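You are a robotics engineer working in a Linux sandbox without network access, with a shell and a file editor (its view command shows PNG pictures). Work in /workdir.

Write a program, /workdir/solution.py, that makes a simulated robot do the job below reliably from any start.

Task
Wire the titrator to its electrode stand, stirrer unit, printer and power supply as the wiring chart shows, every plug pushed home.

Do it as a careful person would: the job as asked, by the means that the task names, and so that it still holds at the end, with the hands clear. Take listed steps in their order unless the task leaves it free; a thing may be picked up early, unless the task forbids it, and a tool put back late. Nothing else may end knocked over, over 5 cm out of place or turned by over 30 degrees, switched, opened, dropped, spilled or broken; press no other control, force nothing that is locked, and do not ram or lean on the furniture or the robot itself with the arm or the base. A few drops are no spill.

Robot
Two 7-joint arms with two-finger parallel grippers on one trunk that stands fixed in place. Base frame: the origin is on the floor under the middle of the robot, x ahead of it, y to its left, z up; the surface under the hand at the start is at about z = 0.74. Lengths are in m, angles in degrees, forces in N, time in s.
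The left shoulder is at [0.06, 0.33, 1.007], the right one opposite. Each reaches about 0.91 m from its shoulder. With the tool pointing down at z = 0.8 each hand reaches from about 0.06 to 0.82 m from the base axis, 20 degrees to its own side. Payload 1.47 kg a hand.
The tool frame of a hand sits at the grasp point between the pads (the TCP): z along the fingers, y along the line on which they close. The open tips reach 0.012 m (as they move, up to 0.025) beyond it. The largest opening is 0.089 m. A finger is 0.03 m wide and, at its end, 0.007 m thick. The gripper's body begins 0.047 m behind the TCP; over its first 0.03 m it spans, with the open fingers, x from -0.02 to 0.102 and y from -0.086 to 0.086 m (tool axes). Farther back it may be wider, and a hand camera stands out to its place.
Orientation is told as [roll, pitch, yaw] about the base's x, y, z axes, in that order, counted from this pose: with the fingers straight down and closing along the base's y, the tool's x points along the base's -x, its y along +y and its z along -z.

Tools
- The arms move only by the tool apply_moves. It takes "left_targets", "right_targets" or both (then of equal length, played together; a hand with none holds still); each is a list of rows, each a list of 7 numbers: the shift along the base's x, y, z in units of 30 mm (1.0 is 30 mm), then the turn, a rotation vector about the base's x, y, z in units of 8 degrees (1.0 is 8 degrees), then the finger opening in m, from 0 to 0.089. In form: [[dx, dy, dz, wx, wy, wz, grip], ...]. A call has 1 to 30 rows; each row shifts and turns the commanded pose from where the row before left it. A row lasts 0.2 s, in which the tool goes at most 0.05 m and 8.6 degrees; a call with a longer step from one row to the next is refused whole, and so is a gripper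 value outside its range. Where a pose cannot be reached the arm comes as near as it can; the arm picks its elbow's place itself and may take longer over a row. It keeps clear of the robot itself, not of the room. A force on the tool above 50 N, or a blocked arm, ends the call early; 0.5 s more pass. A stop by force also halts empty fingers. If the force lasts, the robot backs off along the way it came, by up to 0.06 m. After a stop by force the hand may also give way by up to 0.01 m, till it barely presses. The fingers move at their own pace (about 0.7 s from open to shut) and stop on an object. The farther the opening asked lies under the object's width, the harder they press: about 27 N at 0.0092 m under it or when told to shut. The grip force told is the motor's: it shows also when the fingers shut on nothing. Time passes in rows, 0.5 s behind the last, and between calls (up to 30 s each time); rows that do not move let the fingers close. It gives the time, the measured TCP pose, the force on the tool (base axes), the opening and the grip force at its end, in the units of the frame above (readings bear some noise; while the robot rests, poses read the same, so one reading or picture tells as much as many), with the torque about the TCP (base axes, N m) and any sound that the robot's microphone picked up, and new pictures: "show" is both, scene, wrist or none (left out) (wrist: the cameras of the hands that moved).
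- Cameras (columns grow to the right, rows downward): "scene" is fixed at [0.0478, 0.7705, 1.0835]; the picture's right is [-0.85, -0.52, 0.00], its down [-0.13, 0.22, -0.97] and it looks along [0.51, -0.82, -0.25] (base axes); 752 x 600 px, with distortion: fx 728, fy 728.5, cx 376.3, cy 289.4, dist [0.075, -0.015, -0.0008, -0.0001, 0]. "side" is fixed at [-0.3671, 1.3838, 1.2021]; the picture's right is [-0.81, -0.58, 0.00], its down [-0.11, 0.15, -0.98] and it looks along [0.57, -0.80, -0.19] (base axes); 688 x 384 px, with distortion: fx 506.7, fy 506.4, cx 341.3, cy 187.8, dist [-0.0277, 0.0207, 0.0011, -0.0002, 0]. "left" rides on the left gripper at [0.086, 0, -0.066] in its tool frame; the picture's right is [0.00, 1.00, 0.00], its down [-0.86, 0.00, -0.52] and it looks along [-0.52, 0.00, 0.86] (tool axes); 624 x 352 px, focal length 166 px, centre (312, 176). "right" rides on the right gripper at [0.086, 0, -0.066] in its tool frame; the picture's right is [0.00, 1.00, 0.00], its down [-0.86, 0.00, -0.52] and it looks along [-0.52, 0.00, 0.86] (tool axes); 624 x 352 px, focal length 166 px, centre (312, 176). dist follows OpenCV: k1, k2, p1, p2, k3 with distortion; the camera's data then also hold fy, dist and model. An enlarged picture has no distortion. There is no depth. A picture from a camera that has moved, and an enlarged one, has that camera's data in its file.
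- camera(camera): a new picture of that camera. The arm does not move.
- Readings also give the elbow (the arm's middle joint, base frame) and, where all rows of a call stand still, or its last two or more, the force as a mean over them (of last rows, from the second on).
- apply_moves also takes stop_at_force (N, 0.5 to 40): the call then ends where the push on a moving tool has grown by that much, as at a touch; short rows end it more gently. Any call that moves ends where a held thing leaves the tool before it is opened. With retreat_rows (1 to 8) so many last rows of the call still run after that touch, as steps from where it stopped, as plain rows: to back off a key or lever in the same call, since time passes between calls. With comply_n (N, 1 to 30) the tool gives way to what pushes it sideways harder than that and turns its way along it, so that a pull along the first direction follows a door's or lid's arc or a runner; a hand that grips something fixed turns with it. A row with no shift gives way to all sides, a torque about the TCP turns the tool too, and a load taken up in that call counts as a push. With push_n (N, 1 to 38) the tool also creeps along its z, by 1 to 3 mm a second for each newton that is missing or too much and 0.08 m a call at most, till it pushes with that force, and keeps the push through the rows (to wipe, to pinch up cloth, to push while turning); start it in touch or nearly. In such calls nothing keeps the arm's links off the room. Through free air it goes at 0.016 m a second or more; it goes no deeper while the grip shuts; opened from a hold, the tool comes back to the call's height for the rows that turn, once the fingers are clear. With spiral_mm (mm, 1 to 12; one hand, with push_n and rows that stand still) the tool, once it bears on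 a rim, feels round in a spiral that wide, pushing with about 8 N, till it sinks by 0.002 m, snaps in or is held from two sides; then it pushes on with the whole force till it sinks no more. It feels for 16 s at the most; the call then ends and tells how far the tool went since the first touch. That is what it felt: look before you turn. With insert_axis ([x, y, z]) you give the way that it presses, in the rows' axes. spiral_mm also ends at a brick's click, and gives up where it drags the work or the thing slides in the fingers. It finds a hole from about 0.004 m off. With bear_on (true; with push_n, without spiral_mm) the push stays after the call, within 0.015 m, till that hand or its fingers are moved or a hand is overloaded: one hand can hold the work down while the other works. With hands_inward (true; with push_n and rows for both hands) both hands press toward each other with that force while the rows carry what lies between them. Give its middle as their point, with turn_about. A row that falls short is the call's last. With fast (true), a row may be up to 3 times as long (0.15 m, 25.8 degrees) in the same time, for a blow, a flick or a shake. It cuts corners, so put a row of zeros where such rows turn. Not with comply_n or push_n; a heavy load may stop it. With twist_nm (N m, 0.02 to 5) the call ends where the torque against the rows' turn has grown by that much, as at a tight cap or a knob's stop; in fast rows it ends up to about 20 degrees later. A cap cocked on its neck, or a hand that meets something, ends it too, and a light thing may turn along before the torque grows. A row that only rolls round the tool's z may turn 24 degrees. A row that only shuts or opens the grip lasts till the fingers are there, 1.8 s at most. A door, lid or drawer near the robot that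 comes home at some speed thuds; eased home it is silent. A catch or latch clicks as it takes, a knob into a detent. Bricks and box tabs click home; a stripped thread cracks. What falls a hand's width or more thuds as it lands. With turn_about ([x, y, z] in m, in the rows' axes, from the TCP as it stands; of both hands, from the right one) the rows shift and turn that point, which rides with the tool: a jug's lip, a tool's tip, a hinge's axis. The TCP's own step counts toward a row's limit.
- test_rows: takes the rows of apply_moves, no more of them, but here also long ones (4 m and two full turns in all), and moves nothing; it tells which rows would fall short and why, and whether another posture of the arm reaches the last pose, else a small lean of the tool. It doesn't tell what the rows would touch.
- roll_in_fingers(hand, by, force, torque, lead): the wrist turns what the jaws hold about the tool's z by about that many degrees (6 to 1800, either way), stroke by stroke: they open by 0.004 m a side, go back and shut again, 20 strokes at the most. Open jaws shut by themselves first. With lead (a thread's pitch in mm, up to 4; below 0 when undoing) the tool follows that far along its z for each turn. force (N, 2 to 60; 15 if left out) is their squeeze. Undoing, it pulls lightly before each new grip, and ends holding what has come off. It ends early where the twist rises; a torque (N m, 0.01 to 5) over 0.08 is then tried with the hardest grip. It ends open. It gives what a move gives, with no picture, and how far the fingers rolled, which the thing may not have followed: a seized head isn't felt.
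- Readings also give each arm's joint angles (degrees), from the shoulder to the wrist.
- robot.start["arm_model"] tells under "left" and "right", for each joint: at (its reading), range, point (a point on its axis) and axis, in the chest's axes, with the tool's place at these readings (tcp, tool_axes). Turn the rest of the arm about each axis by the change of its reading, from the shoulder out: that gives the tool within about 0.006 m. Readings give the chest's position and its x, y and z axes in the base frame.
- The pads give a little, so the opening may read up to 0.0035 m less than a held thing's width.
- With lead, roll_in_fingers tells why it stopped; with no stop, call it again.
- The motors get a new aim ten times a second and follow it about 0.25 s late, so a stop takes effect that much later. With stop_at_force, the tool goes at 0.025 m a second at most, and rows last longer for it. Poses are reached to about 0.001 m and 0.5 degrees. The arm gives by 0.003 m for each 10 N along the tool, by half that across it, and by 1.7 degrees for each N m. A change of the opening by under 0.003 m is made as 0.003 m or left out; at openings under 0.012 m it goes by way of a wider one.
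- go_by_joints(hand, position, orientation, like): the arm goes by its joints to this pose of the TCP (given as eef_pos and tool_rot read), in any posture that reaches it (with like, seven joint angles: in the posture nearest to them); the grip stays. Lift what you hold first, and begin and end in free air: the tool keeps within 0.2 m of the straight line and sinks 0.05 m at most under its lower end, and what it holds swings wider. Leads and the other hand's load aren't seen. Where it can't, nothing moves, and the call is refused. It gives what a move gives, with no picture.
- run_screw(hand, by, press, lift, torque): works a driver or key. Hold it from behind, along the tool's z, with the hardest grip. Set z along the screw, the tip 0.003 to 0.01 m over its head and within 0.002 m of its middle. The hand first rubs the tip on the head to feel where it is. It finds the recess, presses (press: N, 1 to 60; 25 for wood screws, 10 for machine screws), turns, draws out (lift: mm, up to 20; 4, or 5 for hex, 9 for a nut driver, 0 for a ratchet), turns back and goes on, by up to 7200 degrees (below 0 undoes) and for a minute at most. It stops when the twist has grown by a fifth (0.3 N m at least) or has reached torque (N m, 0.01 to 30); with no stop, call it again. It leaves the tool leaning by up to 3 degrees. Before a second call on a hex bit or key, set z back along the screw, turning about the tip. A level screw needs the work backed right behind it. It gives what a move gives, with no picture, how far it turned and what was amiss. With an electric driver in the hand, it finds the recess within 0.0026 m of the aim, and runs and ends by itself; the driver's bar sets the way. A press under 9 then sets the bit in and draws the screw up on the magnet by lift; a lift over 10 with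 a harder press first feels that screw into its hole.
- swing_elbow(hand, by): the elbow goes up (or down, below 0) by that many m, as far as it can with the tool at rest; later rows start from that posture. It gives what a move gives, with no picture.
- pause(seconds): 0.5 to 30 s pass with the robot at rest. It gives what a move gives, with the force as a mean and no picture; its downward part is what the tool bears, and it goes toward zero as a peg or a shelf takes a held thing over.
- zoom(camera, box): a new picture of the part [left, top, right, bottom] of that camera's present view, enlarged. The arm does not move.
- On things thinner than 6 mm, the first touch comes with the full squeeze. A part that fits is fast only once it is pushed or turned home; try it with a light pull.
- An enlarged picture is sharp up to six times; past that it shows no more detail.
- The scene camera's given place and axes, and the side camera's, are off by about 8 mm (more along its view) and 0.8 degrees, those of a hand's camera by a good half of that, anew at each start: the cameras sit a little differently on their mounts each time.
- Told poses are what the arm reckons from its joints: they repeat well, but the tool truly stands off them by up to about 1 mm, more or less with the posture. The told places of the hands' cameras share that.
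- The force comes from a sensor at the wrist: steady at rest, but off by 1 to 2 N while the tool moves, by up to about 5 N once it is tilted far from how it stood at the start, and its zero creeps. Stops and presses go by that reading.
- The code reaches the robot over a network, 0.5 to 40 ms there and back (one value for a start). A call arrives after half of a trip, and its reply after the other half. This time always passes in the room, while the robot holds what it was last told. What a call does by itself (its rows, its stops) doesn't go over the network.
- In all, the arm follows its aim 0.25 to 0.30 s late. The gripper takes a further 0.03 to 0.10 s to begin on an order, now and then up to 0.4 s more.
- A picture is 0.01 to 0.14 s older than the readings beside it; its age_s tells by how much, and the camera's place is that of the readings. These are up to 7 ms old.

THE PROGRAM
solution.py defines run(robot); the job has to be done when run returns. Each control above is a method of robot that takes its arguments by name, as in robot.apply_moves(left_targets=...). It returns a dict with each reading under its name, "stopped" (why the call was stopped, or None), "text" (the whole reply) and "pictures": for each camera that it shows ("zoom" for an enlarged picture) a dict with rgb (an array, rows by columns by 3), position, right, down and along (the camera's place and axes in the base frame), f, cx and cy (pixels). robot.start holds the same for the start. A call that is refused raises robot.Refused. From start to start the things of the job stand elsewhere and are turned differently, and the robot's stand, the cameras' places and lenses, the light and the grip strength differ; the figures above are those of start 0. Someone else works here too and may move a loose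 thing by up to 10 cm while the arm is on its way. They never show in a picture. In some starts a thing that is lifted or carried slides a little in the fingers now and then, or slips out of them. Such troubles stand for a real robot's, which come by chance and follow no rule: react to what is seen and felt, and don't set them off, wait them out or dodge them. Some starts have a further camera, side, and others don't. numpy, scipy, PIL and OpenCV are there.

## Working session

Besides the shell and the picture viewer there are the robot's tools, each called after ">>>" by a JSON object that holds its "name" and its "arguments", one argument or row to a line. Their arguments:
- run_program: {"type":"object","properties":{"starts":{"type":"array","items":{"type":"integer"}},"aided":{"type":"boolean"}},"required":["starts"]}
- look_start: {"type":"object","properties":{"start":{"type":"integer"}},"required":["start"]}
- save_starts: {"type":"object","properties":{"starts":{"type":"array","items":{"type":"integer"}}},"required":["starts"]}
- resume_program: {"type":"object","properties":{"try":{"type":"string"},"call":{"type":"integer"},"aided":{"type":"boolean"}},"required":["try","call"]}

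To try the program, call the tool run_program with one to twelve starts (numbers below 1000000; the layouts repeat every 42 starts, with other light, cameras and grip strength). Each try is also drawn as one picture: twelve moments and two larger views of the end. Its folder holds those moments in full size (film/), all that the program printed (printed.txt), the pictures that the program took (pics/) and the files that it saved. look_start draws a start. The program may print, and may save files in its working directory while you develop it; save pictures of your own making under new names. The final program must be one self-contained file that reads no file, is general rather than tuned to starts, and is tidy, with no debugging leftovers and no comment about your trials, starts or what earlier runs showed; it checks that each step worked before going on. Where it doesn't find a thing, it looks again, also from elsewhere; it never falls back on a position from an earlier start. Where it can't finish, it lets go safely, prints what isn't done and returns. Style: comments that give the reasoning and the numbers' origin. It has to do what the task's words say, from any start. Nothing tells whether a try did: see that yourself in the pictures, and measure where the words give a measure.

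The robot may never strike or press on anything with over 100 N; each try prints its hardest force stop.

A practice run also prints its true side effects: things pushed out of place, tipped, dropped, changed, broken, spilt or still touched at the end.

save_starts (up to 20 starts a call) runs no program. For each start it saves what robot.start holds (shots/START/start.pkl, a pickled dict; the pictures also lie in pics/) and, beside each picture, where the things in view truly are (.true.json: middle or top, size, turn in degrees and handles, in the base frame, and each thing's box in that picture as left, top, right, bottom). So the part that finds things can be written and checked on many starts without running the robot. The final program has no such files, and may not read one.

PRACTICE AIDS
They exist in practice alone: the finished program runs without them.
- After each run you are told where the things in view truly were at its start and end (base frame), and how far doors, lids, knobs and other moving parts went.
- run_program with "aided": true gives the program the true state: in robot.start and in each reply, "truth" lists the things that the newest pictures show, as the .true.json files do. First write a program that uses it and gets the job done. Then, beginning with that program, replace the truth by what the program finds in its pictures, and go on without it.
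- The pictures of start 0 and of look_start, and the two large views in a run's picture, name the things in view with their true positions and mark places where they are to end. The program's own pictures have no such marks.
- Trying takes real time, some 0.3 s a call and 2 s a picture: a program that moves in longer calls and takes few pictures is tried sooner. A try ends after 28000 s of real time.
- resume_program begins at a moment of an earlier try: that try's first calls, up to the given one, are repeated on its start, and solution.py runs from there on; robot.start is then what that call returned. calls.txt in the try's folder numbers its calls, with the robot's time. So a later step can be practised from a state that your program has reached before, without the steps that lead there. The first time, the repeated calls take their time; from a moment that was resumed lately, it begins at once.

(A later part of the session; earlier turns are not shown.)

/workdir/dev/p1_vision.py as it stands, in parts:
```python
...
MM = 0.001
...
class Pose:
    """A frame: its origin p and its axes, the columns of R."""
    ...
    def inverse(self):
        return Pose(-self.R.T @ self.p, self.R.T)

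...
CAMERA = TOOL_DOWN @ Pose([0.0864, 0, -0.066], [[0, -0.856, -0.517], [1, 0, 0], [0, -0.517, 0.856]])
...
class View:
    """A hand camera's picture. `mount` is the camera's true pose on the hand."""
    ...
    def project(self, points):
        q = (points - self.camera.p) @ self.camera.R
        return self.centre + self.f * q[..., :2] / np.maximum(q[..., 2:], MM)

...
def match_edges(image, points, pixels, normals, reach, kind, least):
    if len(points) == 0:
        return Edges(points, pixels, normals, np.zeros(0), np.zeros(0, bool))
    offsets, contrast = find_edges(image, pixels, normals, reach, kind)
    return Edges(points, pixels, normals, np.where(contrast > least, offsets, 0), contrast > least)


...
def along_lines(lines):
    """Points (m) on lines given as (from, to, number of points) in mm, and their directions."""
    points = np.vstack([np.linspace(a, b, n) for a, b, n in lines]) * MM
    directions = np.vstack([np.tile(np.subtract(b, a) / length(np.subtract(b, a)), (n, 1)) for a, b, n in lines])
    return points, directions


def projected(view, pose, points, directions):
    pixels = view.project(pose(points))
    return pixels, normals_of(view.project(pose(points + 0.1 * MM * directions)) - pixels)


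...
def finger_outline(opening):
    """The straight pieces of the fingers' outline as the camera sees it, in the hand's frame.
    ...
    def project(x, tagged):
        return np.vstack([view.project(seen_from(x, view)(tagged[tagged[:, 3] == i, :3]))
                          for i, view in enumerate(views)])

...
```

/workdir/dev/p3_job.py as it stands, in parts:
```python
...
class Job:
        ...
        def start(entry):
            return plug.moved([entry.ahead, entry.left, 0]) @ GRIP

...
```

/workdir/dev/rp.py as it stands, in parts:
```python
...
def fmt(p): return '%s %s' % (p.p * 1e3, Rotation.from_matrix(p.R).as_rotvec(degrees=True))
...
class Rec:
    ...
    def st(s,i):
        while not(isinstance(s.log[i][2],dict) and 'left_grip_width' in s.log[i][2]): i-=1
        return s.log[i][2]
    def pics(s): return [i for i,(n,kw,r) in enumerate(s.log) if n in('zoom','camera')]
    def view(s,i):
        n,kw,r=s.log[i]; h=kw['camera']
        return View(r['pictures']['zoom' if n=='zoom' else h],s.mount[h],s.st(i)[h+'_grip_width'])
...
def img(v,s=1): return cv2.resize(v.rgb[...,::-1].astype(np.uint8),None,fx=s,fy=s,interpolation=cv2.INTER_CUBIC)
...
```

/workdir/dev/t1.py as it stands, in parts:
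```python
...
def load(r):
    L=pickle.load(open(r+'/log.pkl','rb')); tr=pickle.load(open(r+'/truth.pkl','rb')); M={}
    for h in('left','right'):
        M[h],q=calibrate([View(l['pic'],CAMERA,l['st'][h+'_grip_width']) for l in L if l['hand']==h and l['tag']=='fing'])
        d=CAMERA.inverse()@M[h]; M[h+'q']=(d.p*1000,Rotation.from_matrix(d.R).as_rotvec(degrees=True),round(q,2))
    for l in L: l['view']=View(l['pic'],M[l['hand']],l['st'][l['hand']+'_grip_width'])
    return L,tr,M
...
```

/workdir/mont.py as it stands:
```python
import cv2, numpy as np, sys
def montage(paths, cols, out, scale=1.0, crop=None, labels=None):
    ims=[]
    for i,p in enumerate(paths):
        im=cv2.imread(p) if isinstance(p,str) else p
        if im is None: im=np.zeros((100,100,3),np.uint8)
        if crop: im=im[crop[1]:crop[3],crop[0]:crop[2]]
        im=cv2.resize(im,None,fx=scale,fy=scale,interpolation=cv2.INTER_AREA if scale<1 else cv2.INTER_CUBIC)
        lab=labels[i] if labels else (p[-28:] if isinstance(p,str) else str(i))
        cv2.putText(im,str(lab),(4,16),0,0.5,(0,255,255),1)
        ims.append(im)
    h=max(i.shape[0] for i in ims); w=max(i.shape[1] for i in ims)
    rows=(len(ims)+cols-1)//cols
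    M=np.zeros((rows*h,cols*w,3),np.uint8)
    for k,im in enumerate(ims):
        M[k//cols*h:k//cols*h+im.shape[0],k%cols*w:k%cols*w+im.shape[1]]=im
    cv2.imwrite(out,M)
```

View /workdir/v/m1.png

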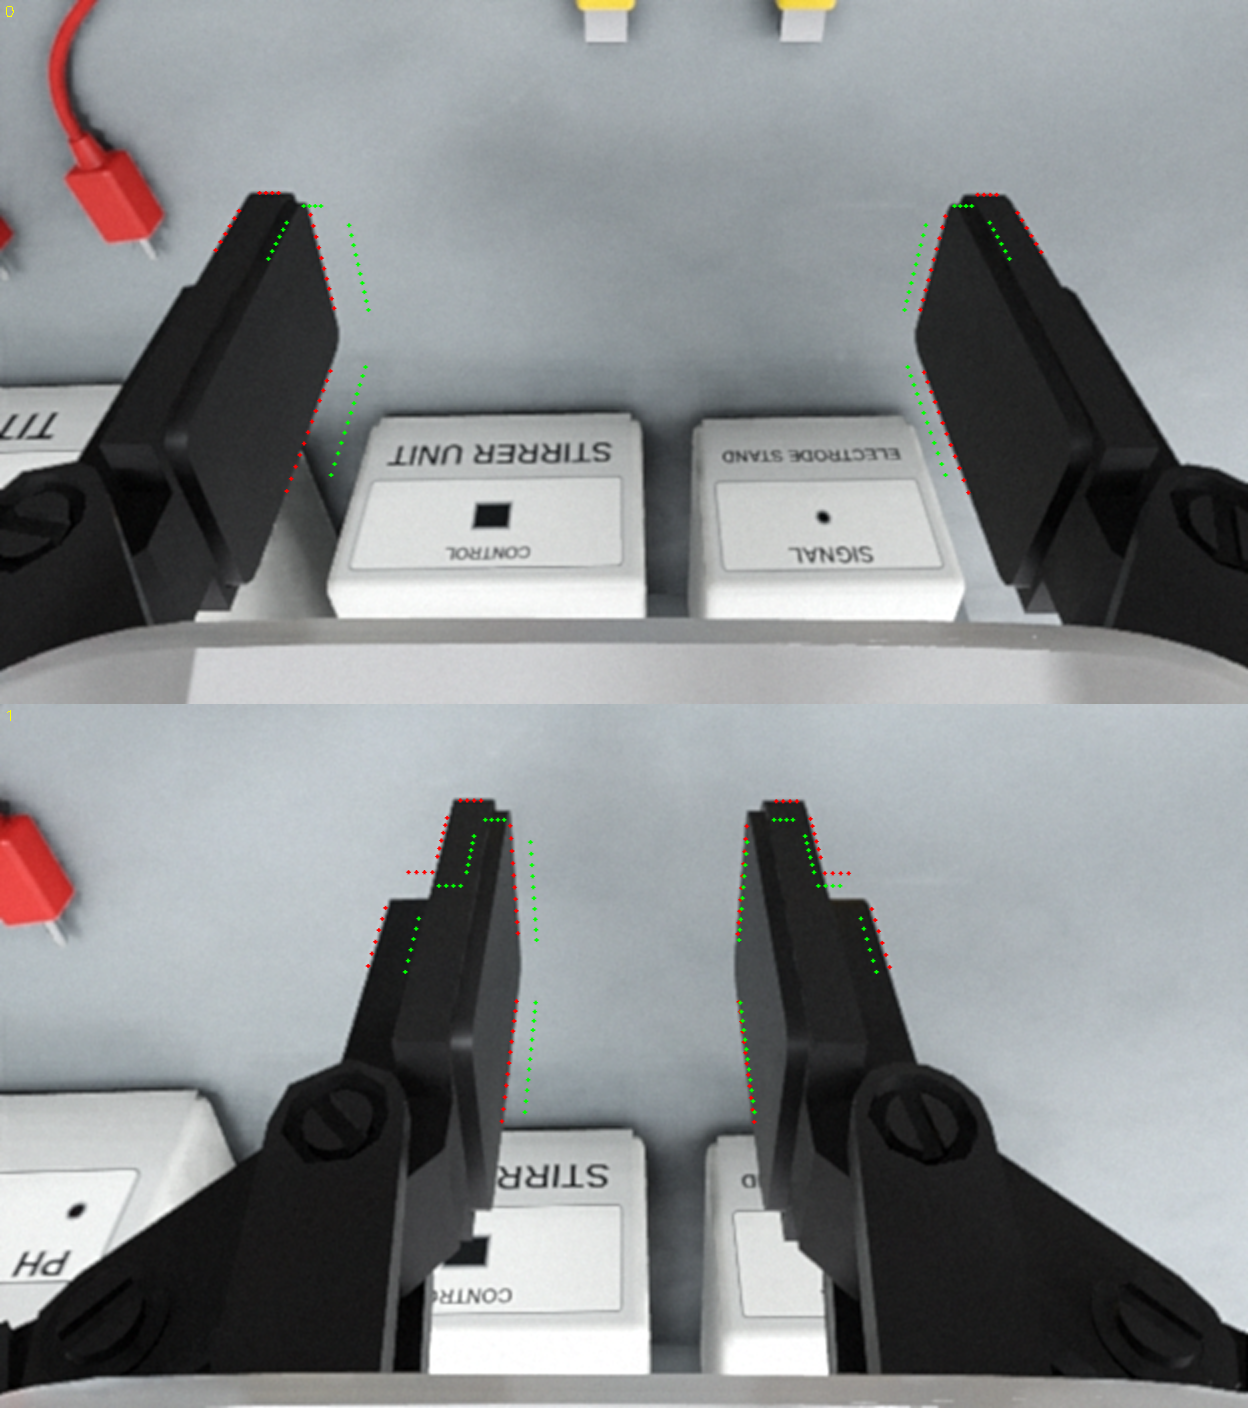

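```bash
cd /workdir && head -14 runs/030_start215/calls.txt | cut -c1-300; ls runs/030_start215; cat runs/030_start215/pics/000_left.json; echo; cat > dev/t52.py <<'E'
import sys; sys.path.insert(0,'dev')
from rp import *
for f in sorted(glob.glob('shots/*/start.pkl'),key=lambda s:int(s.split('/')[1])):
    s=pickle.load(open(f,'rb')); out=[]
    for h in ('left','right'):
        hand=Pose(s[h+'_eef_pos'],Rotation.from_euler('xyz',s[h+'_tool_rot'],degrees=True).as_matrix())
        p=s['pictures'][h]; v=View(p,CAMERA,.0888)
        out.append(fmt(hand.inverse()@v.hand)+' f %.1f'%p['f'])
    print(f.split('/')[1],*out)
E
python3 dev/t52.py
```

```text
1 2.4 s apply_moves
2 5.2 s apply_moves
3 6.5 s go_by_joints
4 9.2 s apply_moves
5 10.0 s apply_moves
6 10.0 s zoom
7 11.1 s apply_moves
8 11.1 s zoom
9 13.5 s apply_moves
10 13.5 s zoom
11 31.4 s zoom
12 47.9 s apply_moves
13 49.2 s go_by_joints
14 51.7 s apply_moves
calls.txt
film
film.png
pics
printed.txt
solution.py
{"position": [0.3626, 0.131, 1.114], "right": [-0.0025, 1.0, 0.0], "down": [0.8553, 0.0022, 0.518], "along": [0.518, 0.0013, -0.8553], "f": 166.2, "cx": 312.0, "cy": 176.0, "age_s": 0.043}
0 [ 0.13 -0.08  0.57] [-0.04  0.05 -0.05] f 166.2 [ 0.1  -0.09 -0.11] [-0.05  0.   -0.02] f 166.2
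1 [ 0.18 -0.53  0.61] [ 0.01 -0.07 -0.02] f 166.2 [ 0.06 -0.5  -0.52] [ 0.02 -0.05 -0.02] f 166.2
2 [0.32 0.2  0.53] [ 0.06 -0.02  0.05] f 166.2 [ 0.23  0.06 -0.56] [0.02 0.07 0.09] f 166.2
3 [-0.05 -0.71  0.46] [-0.03  0.06 -0.03] f 166.2 [-0.38 -0.38 -0.91] [-0.04  0.07 -0.01] f 166.2
4 [-0.67 -0.5   0.37] [-0.07 -0.01  0.02] f 166.2 [-0.44  0.01 -0.82] [-0.08 -0.05  0.  ] f 166.2
5 [0.   0.46 0.5 ] [-0.1   0.   -0.12] f 166.2 [ 0.5  -0.32 -0.47] [-0.12 -0.09 -0.1 ] f 166.2
6 [ 1.45  0.07 -0.87] [ 0.01 -0.05 -0.06] f 166.2 [ 0.36 -0.66 -0.86] [-0.01 -0.06 -0.07] f 166.2
7 [-0.37  0.41  0.54] [ 0.09 -0.03  0.04] f 166.2 [ 0.01  0.56 -0.89] [ 0.01 -0.01 -0.01] f 166.2
8 [-0.43 -0.15 -0.11] [ 0.01 -0.06  0.02] f 166.2 [-0.13 -0.21 -0.51] [ 0.02 -0.06 -0.01] f 166.2
9 [-0.2   0.21  0.67] [ 0.1  -0.11  0.01] f 166.2 [ 0.22  0.36 -0.58] [ 0.03 -0.12 -0.02] f 166.2
10 [-1.57 -0.09  0.43] [-0.05 -0.02  0.05] f 166.2 [-0.16  0.06 -0.28] [-0.05 -0.05  0.04] f 166.2
11 [-0.18 -0.25  0.33] [-0.03 -0.02 -0.05] f 166.2 [-0.64 -0.21 -0.52] [ 0.05 -0.05  0.03] f 166.2
12 [-0.5   0.05  0.63] [ 0.03 -0.09  0.04] f 166.2 [-0.08  0.34 -0.55] [ 0.04 -0.1   0.13] f 166.2
13 [0.09 0.29 0.81] [-0.05 -0.07  0.  ] f 166.2 [ 0.17  0.12 -0.61] [-0.09 -0.06 -0.02] f 166.2
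14 [-0.07 -0.21  0.46] [ 0.02 -0.01  0.11] f 166.2 [-0.34 -0.15 -0.59] [ 0.02 -0.04  0.09] f 166.2
15 [ 0.21 -0.49  1.01] [ 0.   -0.01  0.  ] f 166.2 [-0.4  -0.41 -0.67] [-0.02  0.01 -0.05] f 166.2
16 [-0.2  -0.61  0.5 ] [ 0.03 -0.   -0.07] f 166.2 [-0.58 -0.01 -0.07] [-0.   -0.02 -0.04] f 166.2
17 [-0.08  0.27  0.52] [ 0.03 -0.01 -0.01] f 166.2 [ 0.2   0.34 -0.47] [0.05 0.01 0.02] f 166.2
18 [0.4 0.6 0.2] [-0.07  0.1  -0.07] f 166.2 [-0.04  0.04 -0.46] [-0.02  0.04 -0.1 ] f 166.2
19 [ 0.45 -0.09  0.92] [-0.07 -0.11 -0.04] f 166.2 [ 0.33 -0.38  0.  ] [-0.06 -0.2  -0.01] f 166.2
20 [ 0.09 -0.06  0.76] [0.   0.09 0.06] f 166.2 [ 0.04 -0.36 -0.78] [0.02 0.05 0.01] f 166.2
21 [ 0.15 -0.35  0.93] [ 0.01 -0.12  0.06] f 166.2 [-0.23  0.02 -0.28] [-0.03 -0.15  0.11] f 166.2
22 [ 0.56 -0.23  0.65] [ 0.01  0.03 -0.06] f 166.2 [ 0.13 -0.19 -0.73] [ 0.   -0.02  0.01] f 166.2
23 [-0.09  0.24  0.28] [ 0.13  0.08 -0.01] f 166.2 [ 0.09  0.18 -0.24] [ 0.08  0.1  -0.01] f 166.2
24 [ 0.08 -0.06  0.44] [ 0.09  0.11 -0.08] f 166.2 [ 0.21 -0.06 -0.13] [ 0.04  0.02 -0.03] f 166.2
25 [0.23 0.22 0.41] [ 0.08  0.06 -0.01] f 166.2 [-0.16 -0.09 -0.38] [0.07 0.05 0.02] f 166.2
26 [0.25 0.5  0.71] [-0.09 -0.07 -0.04] f 166.2 [ 0.54 -0.08 -0.51] [-0.14 -0.02 -0.01] f 166.2
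27 [-0.14  0.65  0.8 ] [ 0.06 -0.13 -0.12] f 166.2 [ 0.26  0.33 -0.59] [ 0.08 -0.14 -0.1 ] f 166.2
28 [-0.97  0.38  0.31] [-0.05 -0.04  0.  ] f 166.2 [-0.16  0.1  -0.35] [-0.03 -0.03 -0.01] f 166.2
29 [-0.59 -0.36  0.51] [-0.03 -0.01 -0.12] f 166.2 [-0.28 -0.29 -0.18] [ 0.01 -0.01 -0.09] f 166.2
30 [ 0.35 -0.14  0.76] [ 0.   -0.04 -0.02] f 166.2 [-0.28 -0.66 -0.44] [-0.02 -0.01 -0.03] f 166.2
31 [-0.36 -0.21  0.68] [-0.03 -0.02 -0.01] f 166.2 [-0.4   0.26 -0.38] [-0.03 -0.08  0.07] f 166.2
32 [ 0.47 -0.29  0.54] [ 0.06 -0.03  0.01] f 166.2 [ 0.3  -0.31 -0.28] [ 0.05 -0.08 -0.01] f 166.2
33 [ 0.5  -0.45  0.6 ] [-0.03 -0.   -0.11] f 166.2 [-0.01 -0.45 -0.08] [-0.03  0.02 -0.08] f 166.2
34 [0.08 0.05 0.47] [-0.06  0.02 -0.01] f 166.2 [ 0.37  0.11 -0.64] [-0.07  0.03  0.06] f 166.2
35 [0.14 0.39 0.55] [-0.02 -0.04 -0.09] f 166.2 [ 0.33  0.18 -0.33] [ 0.01 -0.01 -0.09] f 166.2
36 [-0.12 -0.46  0.67] [0.02 0.02 0.01] f 166.2 [-0.16  0.03 -0.51] [-0.01  0.04 -0.  ] f 166.2
37 [-0.44 -0.34  0.45] [ 0.01 -0.07 -0.03] f 166.2 [-0.05 -0.01 -0.34] [ 0.09 -0.04  0.06] f 166.2
38 [-0.03  0.75  0.69] [ 0.   -0.06 -0.03] f 166.2 [ 0.39  0.28 -0.59] [ 0.02 -0.07 -0.02] f 166.2
39 [-0.43 -0.41  1.19] [-0.14 -0.06 -0.12] f 166.2 [-0.47  0.07 -0.23] [-0.11 -0.11 -0.07] f 166.2
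40 [-0.23 -0.35  0.46] [0.01 0.03 0.05] f 166.2 [-0.41  0.09 -0.34] [0.   0.1  0.06] f 166.2
41 [0.4  0.04 0.59] [ 0.02  0.   -0.02] f 166.2 [ 0.3  -0.19 -0.6 ] [ 0.02 -0.   -0.04] f 166.2
42 [-0.41  0.09  0.19] [-0.05  0.01 -0.07] f 166.2 [-0.03  0.33 -0.46] [-0.07  0.01 -0.02] f 166.2
43 [ 0.31 -0.06  0.76] [ 0.01 -0.04  0.01] f 166.2 [-0.29 -0.09 -0.49] [ 0.03 -0.01  0.09] f 166.2
44 [ 0.03 -0.22  0.44] [0.08 0.07 0.  ] f 166.2 [-0.16  0.04 -0.28] [0.08 0.05 0.03] f 166.2
45 [-0.04  0.44  0.65] [-0.02  0.03  0.01] f 166.2 [ 0.08 -0.09 -0.63] [-0.06  0.02 -0.04] f 166.2
```

```bash
cd /workdir && for s in 210 211 212 213 214 215 216 217 218 219 220 221; do for f in $(ls runs/030_start$s/pics/*zoom.json | sed -n '1p;5p'); do echo -n "$s $(basename $f) "; python3 -c "
import json,sys
d=json.load(open('$f')); print(d['position'],d['along'],d['f'],d['cy'],end=' | ')"; done; echo; done; cat runs/030_start215/printed.txt | head -20
```

```text
210 007_zoom.json [0.3138, 0.2, 0.9461] [0.5157, -0.0009, -0.8568] 414.8 28.7 | 210 021_zoom.json [0.3121, -0.2011, 0.9455] [0.5167, -0.0005, -0.8562] 414.8 28.7 | 
211 008_zoom.json [0.313, 0.1995, 0.9461] [0.5192, 0.0015, -0.8546] 414.8 28.7 | 211 020_zoom.json [0.3134, -0.2, 0.9458] [0.5156, 0.0015, -0.8568] 414.8 28.7 | 
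212 008_zoom.json [0.3131, 0.2006, 0.9461] [0.5199, -0.0003, -0.8542] 414.8 28.7 | 212 020_zoom.json [0.3136, -0.1992, 0.945] [0.5183, -0.0064, -0.8552] 414.8 28.7 | 
213 007_zoom.json [0.3127, 0.2013, 0.9461] [0.5186, -0.0003, -0.855] 414.8 28.7 | 213 021_zoom.json [0.3133, -0.1994, 0.9458] [0.5158, -0.0054, -0.8566] 414.8 28.7 | 
214 008_zoom.json [0.3137, 0.1999, 0.9473] [0.5168, 0.0021, -0.8561] 414.8 28.7 | 214 020_zoom.json [0.3136, -0.2008, 0.9455] [0.5151, -0.0009, -0.8571] 414.8 28.7 | 
215 007_zoom.json [0.3181, 0.2001, 0.938] [0.5227, 0.0013, -0.8526] 414.8 28.7 | 215 020_zoom.json [0.3136, -0.201, 0.9455] [0.5181, 0.0053, -0.8553] 414.8 28.7 | 
216 008_zoom.json [0.3137, 0.2012, 0.9465] [0.5126, -0.0024, -0.8587] 414.8 28.7 | 216 021_zoom.json [0.3133, -0.1995, 0.9466] [0.512, -0.0035, -0.859] 414.8 28.7 | 
217 008_zoom.json [0.3139, 0.2, 0.9468] [0.5153, 0.0025, -0.857] 414.8 28.7 | 217 021_zoom.json [0.3138, -0.1997, 0.9456] [0.5178, -0.0035, -0.8555] 414.8 28.7 | 
218 008_zoom.json [0.3133, 0.2007, 0.9465] [0.5173, -0.0003, -0.8559] 414.8 28.7 | 218 021_zoom.json [0.3107, -0.2002, 0.9438] [0.5159, 0.0004, -0.8566] 414.8 28.7 | 
219 008_zoom.json [0.3134, 0.2005, 0.9475] [0.5163, -0.0019, -0.8564] 414.8 28.7 | 219 020_zoom.json [0.3133, -0.2003, 0.9458] [0.5196, 0.0064, -0.8544] 414.8 28.7 | 
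220 007_zoom.json [0.3126, 0.2005, 0.9457] [0.5226, -0.0005, -0.8526] 414.8 28.7 | 220 020_zoom.json [0.3135, -0.2002, 0.9454] [0.52, 0.0018, -0.8541] 414.8 28.7 | 
221 007_zoom.json [0.3133, 0.2001, 0.9457] [0.5231, 0.0049, -0.8522] 414.8 28.7 | 221 021_zoom.json [0.3153, -0.1994, 0.942] [0.5186, 0.0018, -0.855] 414.8 28.7 | 
Not done: the red lead is not plugged into the electrode stand.
Not done: the red lead is not plugged into the titrator.
Not done: the yellow lead is not plugged into the stirrer unit.
Not done: the yellow lead is not plugged into the titrator.
```

>>> {"name": "save_starts", "arguments": {
  "starts": [215,103,210,211]
}}

```text
shots/215: start.pkl, pics/000_scene.true.json, pics/000_right.true.json, pics/000_left.true.json, pics/000_side.true.json
shots/103: start.pkl, pics/000_scene.true.json, pics/000_right.true.json, pics/000_left.true.json, pics/000_side.true.json
shots/210: start.pkl, pics/000_scene.true.json, pics/000_right.true.json, pics/000_left.true.json, pics/000_side.true.json
shots/211: start.pkl, pics/000_scene.true.json, pics/000_right.true.json, pics/000_left.true.json, pics/000_side.true.json
```

```bash
cd /workdir && python3 dev/t52.py | tail -4; python3 - <<'E'
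import pickle
s=pickle.load(open('shots/215/start.pkl','rb'))
print({k:v for k,v in s.items() if k not in('pictures','arm_model','text')})
print(s['text'][:1500])
E
```

```text
103 [ 2.06 -0.3  -3.09] [0.02 0.03 0.05] f 166.2 [-0.27 -0.05 -0.57] [ 0.05 -0.02  0.13] f 166.2
210 [-0.02 -0.43  0.54] [-0.03  0.01  0.02] f 166.2 [-0.45 -0.05 -0.67] [0.02 0.05 0.02] f 166.2
211 [0.13 0.   0.44] [-0.04 -0.03 -0.  ] f 166.2 [-0.04 -0.18 -0.12] [-0.02 -0.05  0.05] f 166.2
215 [ 5.28 -0.19 -7.5 ] [-0.   -0.07  0.04] f 166.2 [-0.13 -0.06 -0.01] [-0.01 -0.06  0.09] f 166.2
{'stopped': None, 'time': 0.0, 'left_eef_pos': [0.4438, 0.1314, 1.0556], 'left_tool_rot': [0.0, 0.0, 0.1], 'left_force': [0.0, 0.0, 0.0], 'left_ft_torque': [0.0, 0.0, 0.0], 'left_grip_width': 0.0889, 'left_gripper_force': 0.2, 'left_joint angles': [53.1, -10.1, -23.5, 112.3, -4.1, 77.0, -149.1], 'left_elbow': [0.0741, 0.346, 1.3039], 'right_eef_pos': [0.4159, -0.2034, 1.0273], 'right_tool_rot': [0.1, 0.0, 0.0], 'right_force': [0.0, 0.0, 0.0], 'right_ft_torque': [0.0, 0.0, 0.0], 'right_grip_width': 0.0889, 'right_gripper_force': 0.0, 'right_joint angles': [79.7, -32.3, -48.2, 125.5, -23.9, 78.4, -138.6], 'right_elbow': [0.0759, -0.4621, 1.2729], 'chest position': [-0.0, -0.0, 1.0071], 'chest axes': [[1.0, 0.0004, 0.0], [-0.0004, 1.0, 0.0], [0.0, 0.0, 1.0]]}
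time: 0.0
left_eef_pos: [0.4438, 0.1314, 1.0556]
left_tool_rot: [0.0, 0.0, 0.1]
left_force: [0.0, 0.0, 0.0]
left_ft_torque: [0.0, 0.0, 0.0]
left_grip_width: 0.0889
left_gripper_force: 0.2
left_joint angles: [53.1, -10.1, -23.5, 112.3, -4.1, 77.0, -149.1]
left_elbow: [0.0741, 0.346, 1.3039]
right_eef_pos: [0.4159, -0.2034, 1.0273]
right_tool_rot: [0.1, 0.0, 0.0]
right_force: [0.0, 0.0, 0.0]
right_ft_torque: [0.0, 0.0, 0.0]
right_grip_width: 0.0889
right_gripper_force: 0.0
right_joint angles: [79.7, -32.3, -48.2, 125.5, -23.9, 78.4, -138.6]
right_elbow: [0.0759, -0.4621, 1.2729]
chest position: [-0.0, -0.0, 1.0071]
chest axes: [[1.0, 0.0004, 0.0], [-0.0004, 1.0, 0.0], [0.0, 0.0, 1.0]]
```

```bash
cd /workdir && cat > dev/t53.py <<'E'
import sys; sys.path.insert(0,'dev')
from rp import *
def hp(s,h): return Pose(s[h+'_eef_pos'],Rotation.from_euler('xyz',s[h+'_tool_rot'],degrees=True).as_matrix())
for run in sys.argv[1:]:
    log=pickle.load(open('runs/'+run+'/calls.pkl','rb'))
    R=Rec.__new__(Rec); R.log=log; R.mount={'left':CAMERA,'right':CAMERA}
    for h in ('left','right'):
        d=[]
        for i in R.pics():
            if log[i][1]['camera']!=h: continue
            e=hp(R.st(i),h).inverse()@R.view(i).hand
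            d.append([*e.p*1e3,*Rotation.from_matrix(e.R).as_rotvec(degrees=True)])
        d=np.array(d); print(run,h,len(d),'median',np.median(d,0),'mad',1.48*np.median(abs(d-np.median(d,0)),0),'max',abs(d-np.median(d,0)).max(0))
    if run==sys.argv[1]: print(d[:25]); print(list(log[R.pics()[0]][2].keys()))
E
python3 dev/t53.py 029_start92 029_start121 029_start122 026_start103 026_start84
```

```text
029_start92 left 46 median [-0.29 -0.01  0.53 -0.01 -0.04  0.06] mad [0.16 0.19 0.16 0.04 0.03 0.03] max [0.46 0.39 0.48 0.09 0.11 0.07]
029_start92 right 46 median [-0.18  0.27 -0.18  0.   -0.04  0.05] mad [0.2  0.14 0.13 0.05 0.04 0.03] max [0.48 0.46 0.37 0.08 0.16 0.07]
[[-0.2   0.27 -0.06 -0.04 -0.03  0.01]
 [-0.2   0.27  0.04 -0.03 -0.03  0.1 ]
 [-0.53  0.58  0.02  0.01 -0.02  0.07]
 [-0.58  0.44 -0.04  0.01  0.12  0.11]
 [-0.07  0.28 -0.19  0.05 -0.04  0.03]
 [ 0.03  0.19 -0.17 -0.04  0.01  0.05]
 [-0.18  0.29 -0.28  0.03 -0.02  0.05]
 [-0.2   0.18 -0.32 -0.02 -0.02  0.09]
 [-0.39  0.16  0.18  0.02 -0.02  0.03]
 [ 0.3   0.05 -0.08 -0.02 -0.05  0.03]
 [-0.34  0.38 -0.19 -0.02 -0.04  0.01]
 [ 0.09  0.18 -0.09 -0.02 -0.07  0.06]
 [-0.15  0.48 -0.37 -0.05 -0.02  0.1 ]
 [-0.21  0.27 -0.35  0.05 -0.1   0.08]
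 [-0.22  0.27 -0.1   0.03 -0.06  0.02]
 [-0.29  0.3  -0.06 -0.05 -0.1   0.03]
 [-0.06  0.19 -0.18 -0.01 -0.01  0.05]
 [ 0.14  0.21 -0.3  -0.05  0.    0.03]
 [-0.45  0.2  -0.27  0.05 -0.    0.08]
 [-0.09  0.04 -0.19  0.03 -0.04  0.07]
 [-0.06  0.28 -0.18 -0.02 -0.08  0.07]
 [ 0.12  0.44 -0.33 -0.03 -0.08  0.02]
 [-0.42  0.22 -0.42 -0.01 -0.02  0.02]
 [-0.22  0.5  -0.15  0.01 -0.1   0.02]
 [-0.17  0.54 -0.16 -0.06 -0.07  0.02]]
['stopped', 'text', '2.50 times; it has an f, cx and cy of its own', 'truth', 'pictures']
029_start121 left 39 median [-0.11  0.3   0.61  0.   -0.03 -0.05] mad [0.22 0.17 0.15 0.03 0.03 0.04] max [0.47 0.4  0.33 0.07 0.1  0.05]
029_start121 right 39 median [ 0.1   0.13 -0.4   0.03 -0.01 -0.05] mad [0.22 0.14 0.19 0.03 0.03 0.03] max [0.71 0.38 0.34 0.11 0.15 0.07]
029_start122 left 41 median [-0.07  0.51  0.64  0.02 -0.08  0.06] mad [0.19 0.16 0.19 0.03 0.04 0.04] max [0.49 0.31 0.43 0.09 0.11 0.06]
029_start122 right 49 median [ 0.12  0.38 -0.34  0.02 -0.09  0.07] mad [0.24 0.15 0.17 0.04 0.04 0.04] max [0.6  0.43 0.29 0.1  0.11 0.06]
026_start103 left 37 median [ 2.14 -0.21 -3.14  0.05  0.01  0.08] mad [0.2  0.14 0.19 0.04 0.05 0.04] max [0.41 0.59 0.43 0.09 0.13 0.08]
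026_start103 right 39 median [-0.43  0.18 -0.36  0.05  0.    0.09] mad [0.29 0.22 0.17 0.04 0.04 0.03] max [0.45 0.64 0.52 0.1  0.16 0.13]
026_start84 left 44 median [ 0.25  0.31  0.57 -0.05  0.02  0.01] mad [0.17 0.21 0.18 0.04 0.04 0.04] max [0.45 0.57 1.07 0.12 0.17 0.1 ]
026_start84 right 42 median [ 0.11 -0.11 -0.49 -0.05  0.02 -0.02] mad [0.22 0.19 0.19 0.03 0.05 0.03] max [0.5  0.64 0.43 0.08 0.14 0.08]
```

```bash
cd /workdir && grep -h calibrated runs/029_start*/dbg.txt runs/026_start*/dbg.txt | cut -c1-150; cat > dev/t54.py <<'E'
import sys; sys.path.insert(0,'dev')
from rp import *
ims=[]
for run,h in (('029_start92','left'),('029_start121','right'),('026_start103','left'),('029_start122','left')):
    R=Rec(run); i=[i for i in R.pics() if R.log[i][1]['camera']==h][1]
    v=R.view(i); im=img(v,2)
    for u in v.project(v.hand(finger_outline(v.opening)[0]))*2+.5: cv2.circle(im,tuple((u*16).round().astype(int)),24,(0,0,255),-1,cv2.LINE_AA,4)
    ims.append(im[:450,300:950]); print(run,h,fmt(CAMERA.inverse()@R.mount[h]),v.opening)
montage(ims,2,'v/m1.png',1)
E
rm -f v/m1.png; python3 dev/t54.py
```

```text
[8] left calibrated 0.94 [-3.8 5.1 12.8|0.1 0.1 0.6]
[18] right calibrated 0.89 [3.7 0.8 -2.8|-0.2 -0.3 0.2]
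[8] left calibrated 0.95 [1.5 4.0 2.8|0.0 0.4 -0.1]
[18] right calibrated 0.86 [-0.3 -0.6 -3.8|-0.2 -0.1 0.3]
[8] left calibrated 0.94 [0.6 1.8 3.2|0.0 0.2 0.4]
[18] right calibrated 0.81 [-0.2 -0.8 7.1|0.1 -0.1 -0.4]
[8] left calibrated 0.95 [-2.4 7.1 6.7|0.0 -0.1 0.3]
[18] right calibrated 0.89 [2.3 1.4 7.1|0.2 0.0 0.2]
[8] left calibrated 0.93 [-2.7 1.7 2.2|0.1 0.3 -0.1]
[18] right calibrated 0.89 [3.3 3.3 -0.2|-0.5 -0.5 -0.5]
[8] left calibrated 0.93 [-1.0 -1.0 1.2|-0.4 0.3 -0.1]
[18] right calibrated 0.93 [-1.8 3.3 4.2|-0.5 -0.3 0.3]
[8] left calibrated 0.90 [-2.7 -0.0 4.2|0.1 0.1 0.0]
[18] right calibrated 0.92 [3.1 4.4 1.6|-0.2 -0.2 0.1]
[8] left calibrated 0.93 [5.2 5.3 5.9|-0.0 -0.3 0.3]
[18] right calibrated 0.94 [0.9 -3.0 8.9|-0.0 -0.0 -0.1]
[8] left calibrated 0.93 [-4.7 2.2 6.1|0.4 0.1 -0.1]
[18] right calibrated 0.86 [3.4 6.2 3.2|0.0 -0.2 0.0]
[8] left calibrated 0.91 [2.9 3.9 4.1|0.3 0.3 0.1]
[18] right calibrated 0.82 [-0.7 3.0 -3.4|-0.1 0.3 0.3]
[8] left calibrated 0.90 [-0.4 5.3 6.6|0.2 0.4 0.0]
[18] right calibrated 0.87 [-2.8 4.8 7.1|-0.3 -0.2 -0.1]
[8] left calibrated 0.85 [-0.7 5.8 16.1|0.1 -0.2 0.4]
[18] right calibrated 0.90 [-5.4 5.7 8.3|-0.4 -0.1 0.4]
[8] left calibrated 0.88 [2.2 3.6 -6.3|-0.1 0.4 -0.1]
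[18] right calibrated 0.83 [0.1 0.1 0.3|-0.3 -0.2 0.1]
[8] left calibrated 0.93 [-3.5 3.5 -5.8|-0.1 0.1 0.3]
[18] right calibrated 0.93 [0.5 1.3 11.5|0.2 -0.1 0.0]
[8] left calibrated 0.93 [1.3 4.2 0.9|0.2 -0.0 -0.3]
[18] right calibrated 0.82 [-1.1 -3.7 20.8|0.0 -0.1 -0.0]
[8] left calibrated 0.86 [4.1 2.2 3.1|0.2 -0.1 0.2]
[18] right calibrated 0.86 [-0.8 -0.9 3.2|-0.1 -0.1 0.1]
[8] left calibrated 0.91 [-1.0 -0.5 6.7|-0.2 0.4 0.3]
[18] right calibrated 0.89 [1.9 1.3 8.7|0.4 -0.4 -0.1]
[8] left calibrated 0.87 [-2.9 2.0 -3.2|-0.2 -0.1 -0.1]
[18] right calibrated 0.80 [3.9 3.1 -2.2|-0.2 -0.1 -0.1]
[8] left calibrated 0.84 [-0.7 5.8 16.1|0.1 -0.2 0.4]
[18] right calibrated 0.90 [-5.4 5.7 8.3|-0.4 -0.1 0.4]
[8] left calibrated 0.89 [2.0 6.9 1.8|0.2 -0.1 0.3]
[18] right calibrated 0.89 [2.3 1.9 18.3|0.1 -0.5 -0.2]
[8] left calibrated 0.91 [-3.0 2.2 0.3|-0.1 -0.0 -0.5]
[18] right calibrated 0.82 [4.2 5.5 -2.5|-0.1 -0.2 -0.5]
[8] left calibrated 0.89 [-5.5 5.1 -2.3|-0.1 0.4 -0.1]
[18] right calibrated 0.92 [-6.2 5.2 5.5|-0.3 0.6 -0.4]
[8] left calibrated 0.95 [-0.2 7.4 2.7|-0.1 0.2 0.3]
[18] right calibrated 0.93 [-0.7 5.7 5.5|-0.3 -0.2 -0.2]
[8] left calibrated 0.86 [-1.5 -2.4 -4.2|0.1 0.4 -0.2]
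[18] right calibrated 0.88 [-0.2 6.4 3.2|-0.1 -0.1 -0.0]
029_start92 left [-0.73  5.79 16.05] [ 0.12 -0.16  0.42] 0.0297
029_start121 right [ 3.29  3.3  -0.17] [-0.45 -0.52 -0.52] 0.0295
026_start103 left [ 2.24  3.55 -6.26] [-0.08  0.39 -0.14] 0.0296
029_start122 left [-0.95 -1.04  1.19] [-0.41  0.29 -0.07] 0.0295
```

View /workdir/v/m1.png

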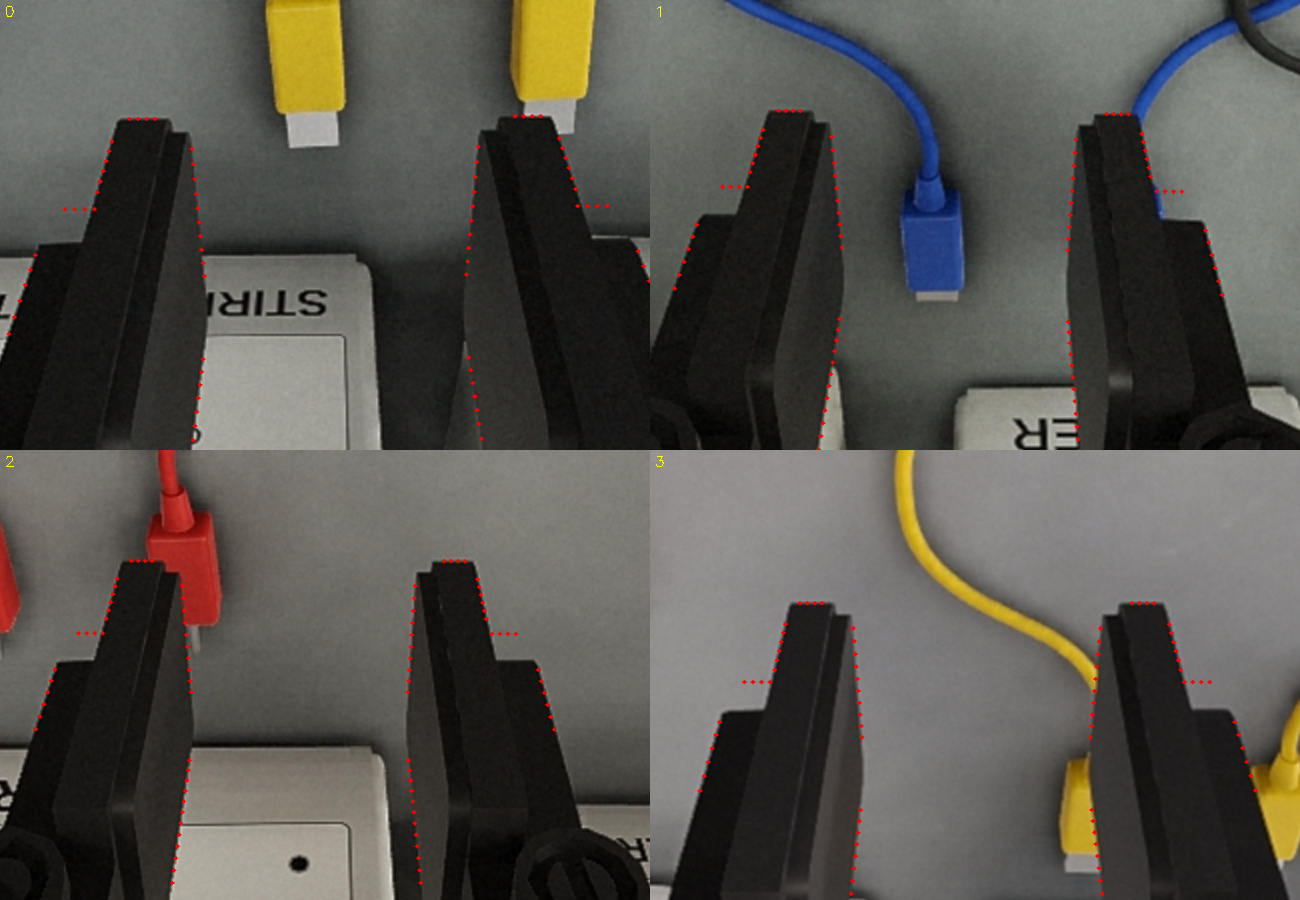

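```bash
cd /workdir && cp dev/p1_vision.py dev/p1_vision_030.py && cp dev/p2_hand.py dev/p2_hand_030.py && cp dev/p3_job.py dev/p3_job_030.py && cat dev/sub.py && grep -n "CAMERA\|View(" dev/p*_job.py dev/p2_hand.py dev/p1_vision.py dev/devlog.py && cat > dev/t55.py <<'E'
import sys; sys.path.insert(0,'dev')
from rp import *
from scipy.optimize import least_squares
obs=[]
for run in sorted(glob.glob('runs/029_start*')+glob.glob('runs/026_start*')):
    R=Rec(run)
    for h in ('left','right'):
        i=[i for i in R.pics() if R.log[i][1]['camera']==h][1]; v=R.view(i); w=v.opening/MM/2; z=-23.9
        pts,d=along_lines([((-6.2,w+11.5,z+10.9),(-6.2,w+8.5,z+10.9),4)])
        pts=np.vstack([pts,pts*[1,-1,1]]); d=np.vstack([-d,d*[1,-1,1]])
        e=match_edges(v.grey,pts,*projected(v,v.hand,pts,d),8,'rise',30)
        obs.append((v.camera.inverse()@v.hand,v.f,v.centre,e)); 
def res(x):
    r=[]
    for c,f,cen,e in obs:
        q=c(e.points+np.array([x[0],0,x[1]])*MM); px=cen+f*q[:,:2]/q[:,2:]
        r.append((((px-e.pixels)*e.normals).sum(1)-e.offsets)[e.found])
    return np.concatenate(r)
s=least_squares(res,[0,0],loss='cauchy',f_scale=.5); print(s.x,np.median(abs(s.fun)),len(s.fun),np.mean(abs(s.fun)<1))
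s=least_squares(lambda x:res([0,x[0]]),[0],loss='cauchy',f_scale=.5); print(s.x,np.median(abs(s.fun)),np.mean(abs(s.fun)<1))
E
python3 dev/t55.py
```

```text
H='dev/p2_hand.py'; J='dev/p3_job.py'; V='dev/p1_vision.py'
def sub(path, old, new):
    s=open(path).read(); assert s.count(old)==1,(path,old[:60],s.count(old)); open(path,'w').write(s.replace(old,new))
def block(path, start, end, new):
    s=open(path).read(); assert s.count(start)==1,(start,s.count(start)); a=s.index(start); b=s.index(end,a+1) if end else len(s)
    open(path,'w').write(s[:a]+new+s[b:])
dev/p3_job.py:221:                if hand.mount is CAMERA:
dev/p2_hand.py:28:        self.mount = CAMERA
dev/p2_hand.py:125:        return View(self.robot.zoom(camera=self.side, box=box)["pictures"]["zoom"], self.mount, self.width)
dev/p2_hand.py:154:            self.mount, views = CAMERA, []
dev/p2_hand.py:165:        dbg(self.side, "calibrated", round(best, 2), fmt(CAMERA.inverse() @ found))
dev/p1_vision.py:119:CAMERA = TOOL_DOWN @ Pose([0.0864, 0, -0.066], [[0, -0.856, -0.517], [1, 0, 0], [0, -0.517, 0.856]])
dev/p1_vision.py:132:        self.hand = told @ CAMERA.inverse()
dev/p1_vision.py:313:        return view.camera @ CAMERA.moved(x[:3], x[3:]).inverse()
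dev/p1_vision.py:327:    return CAMERA.moved(x[:3], x[3:]), quality
[ 2.17 -1.77] 0.23633203572819772 335 0.982089552238806
[0.43] 0.3611913967138236 0.9223880597014925
```

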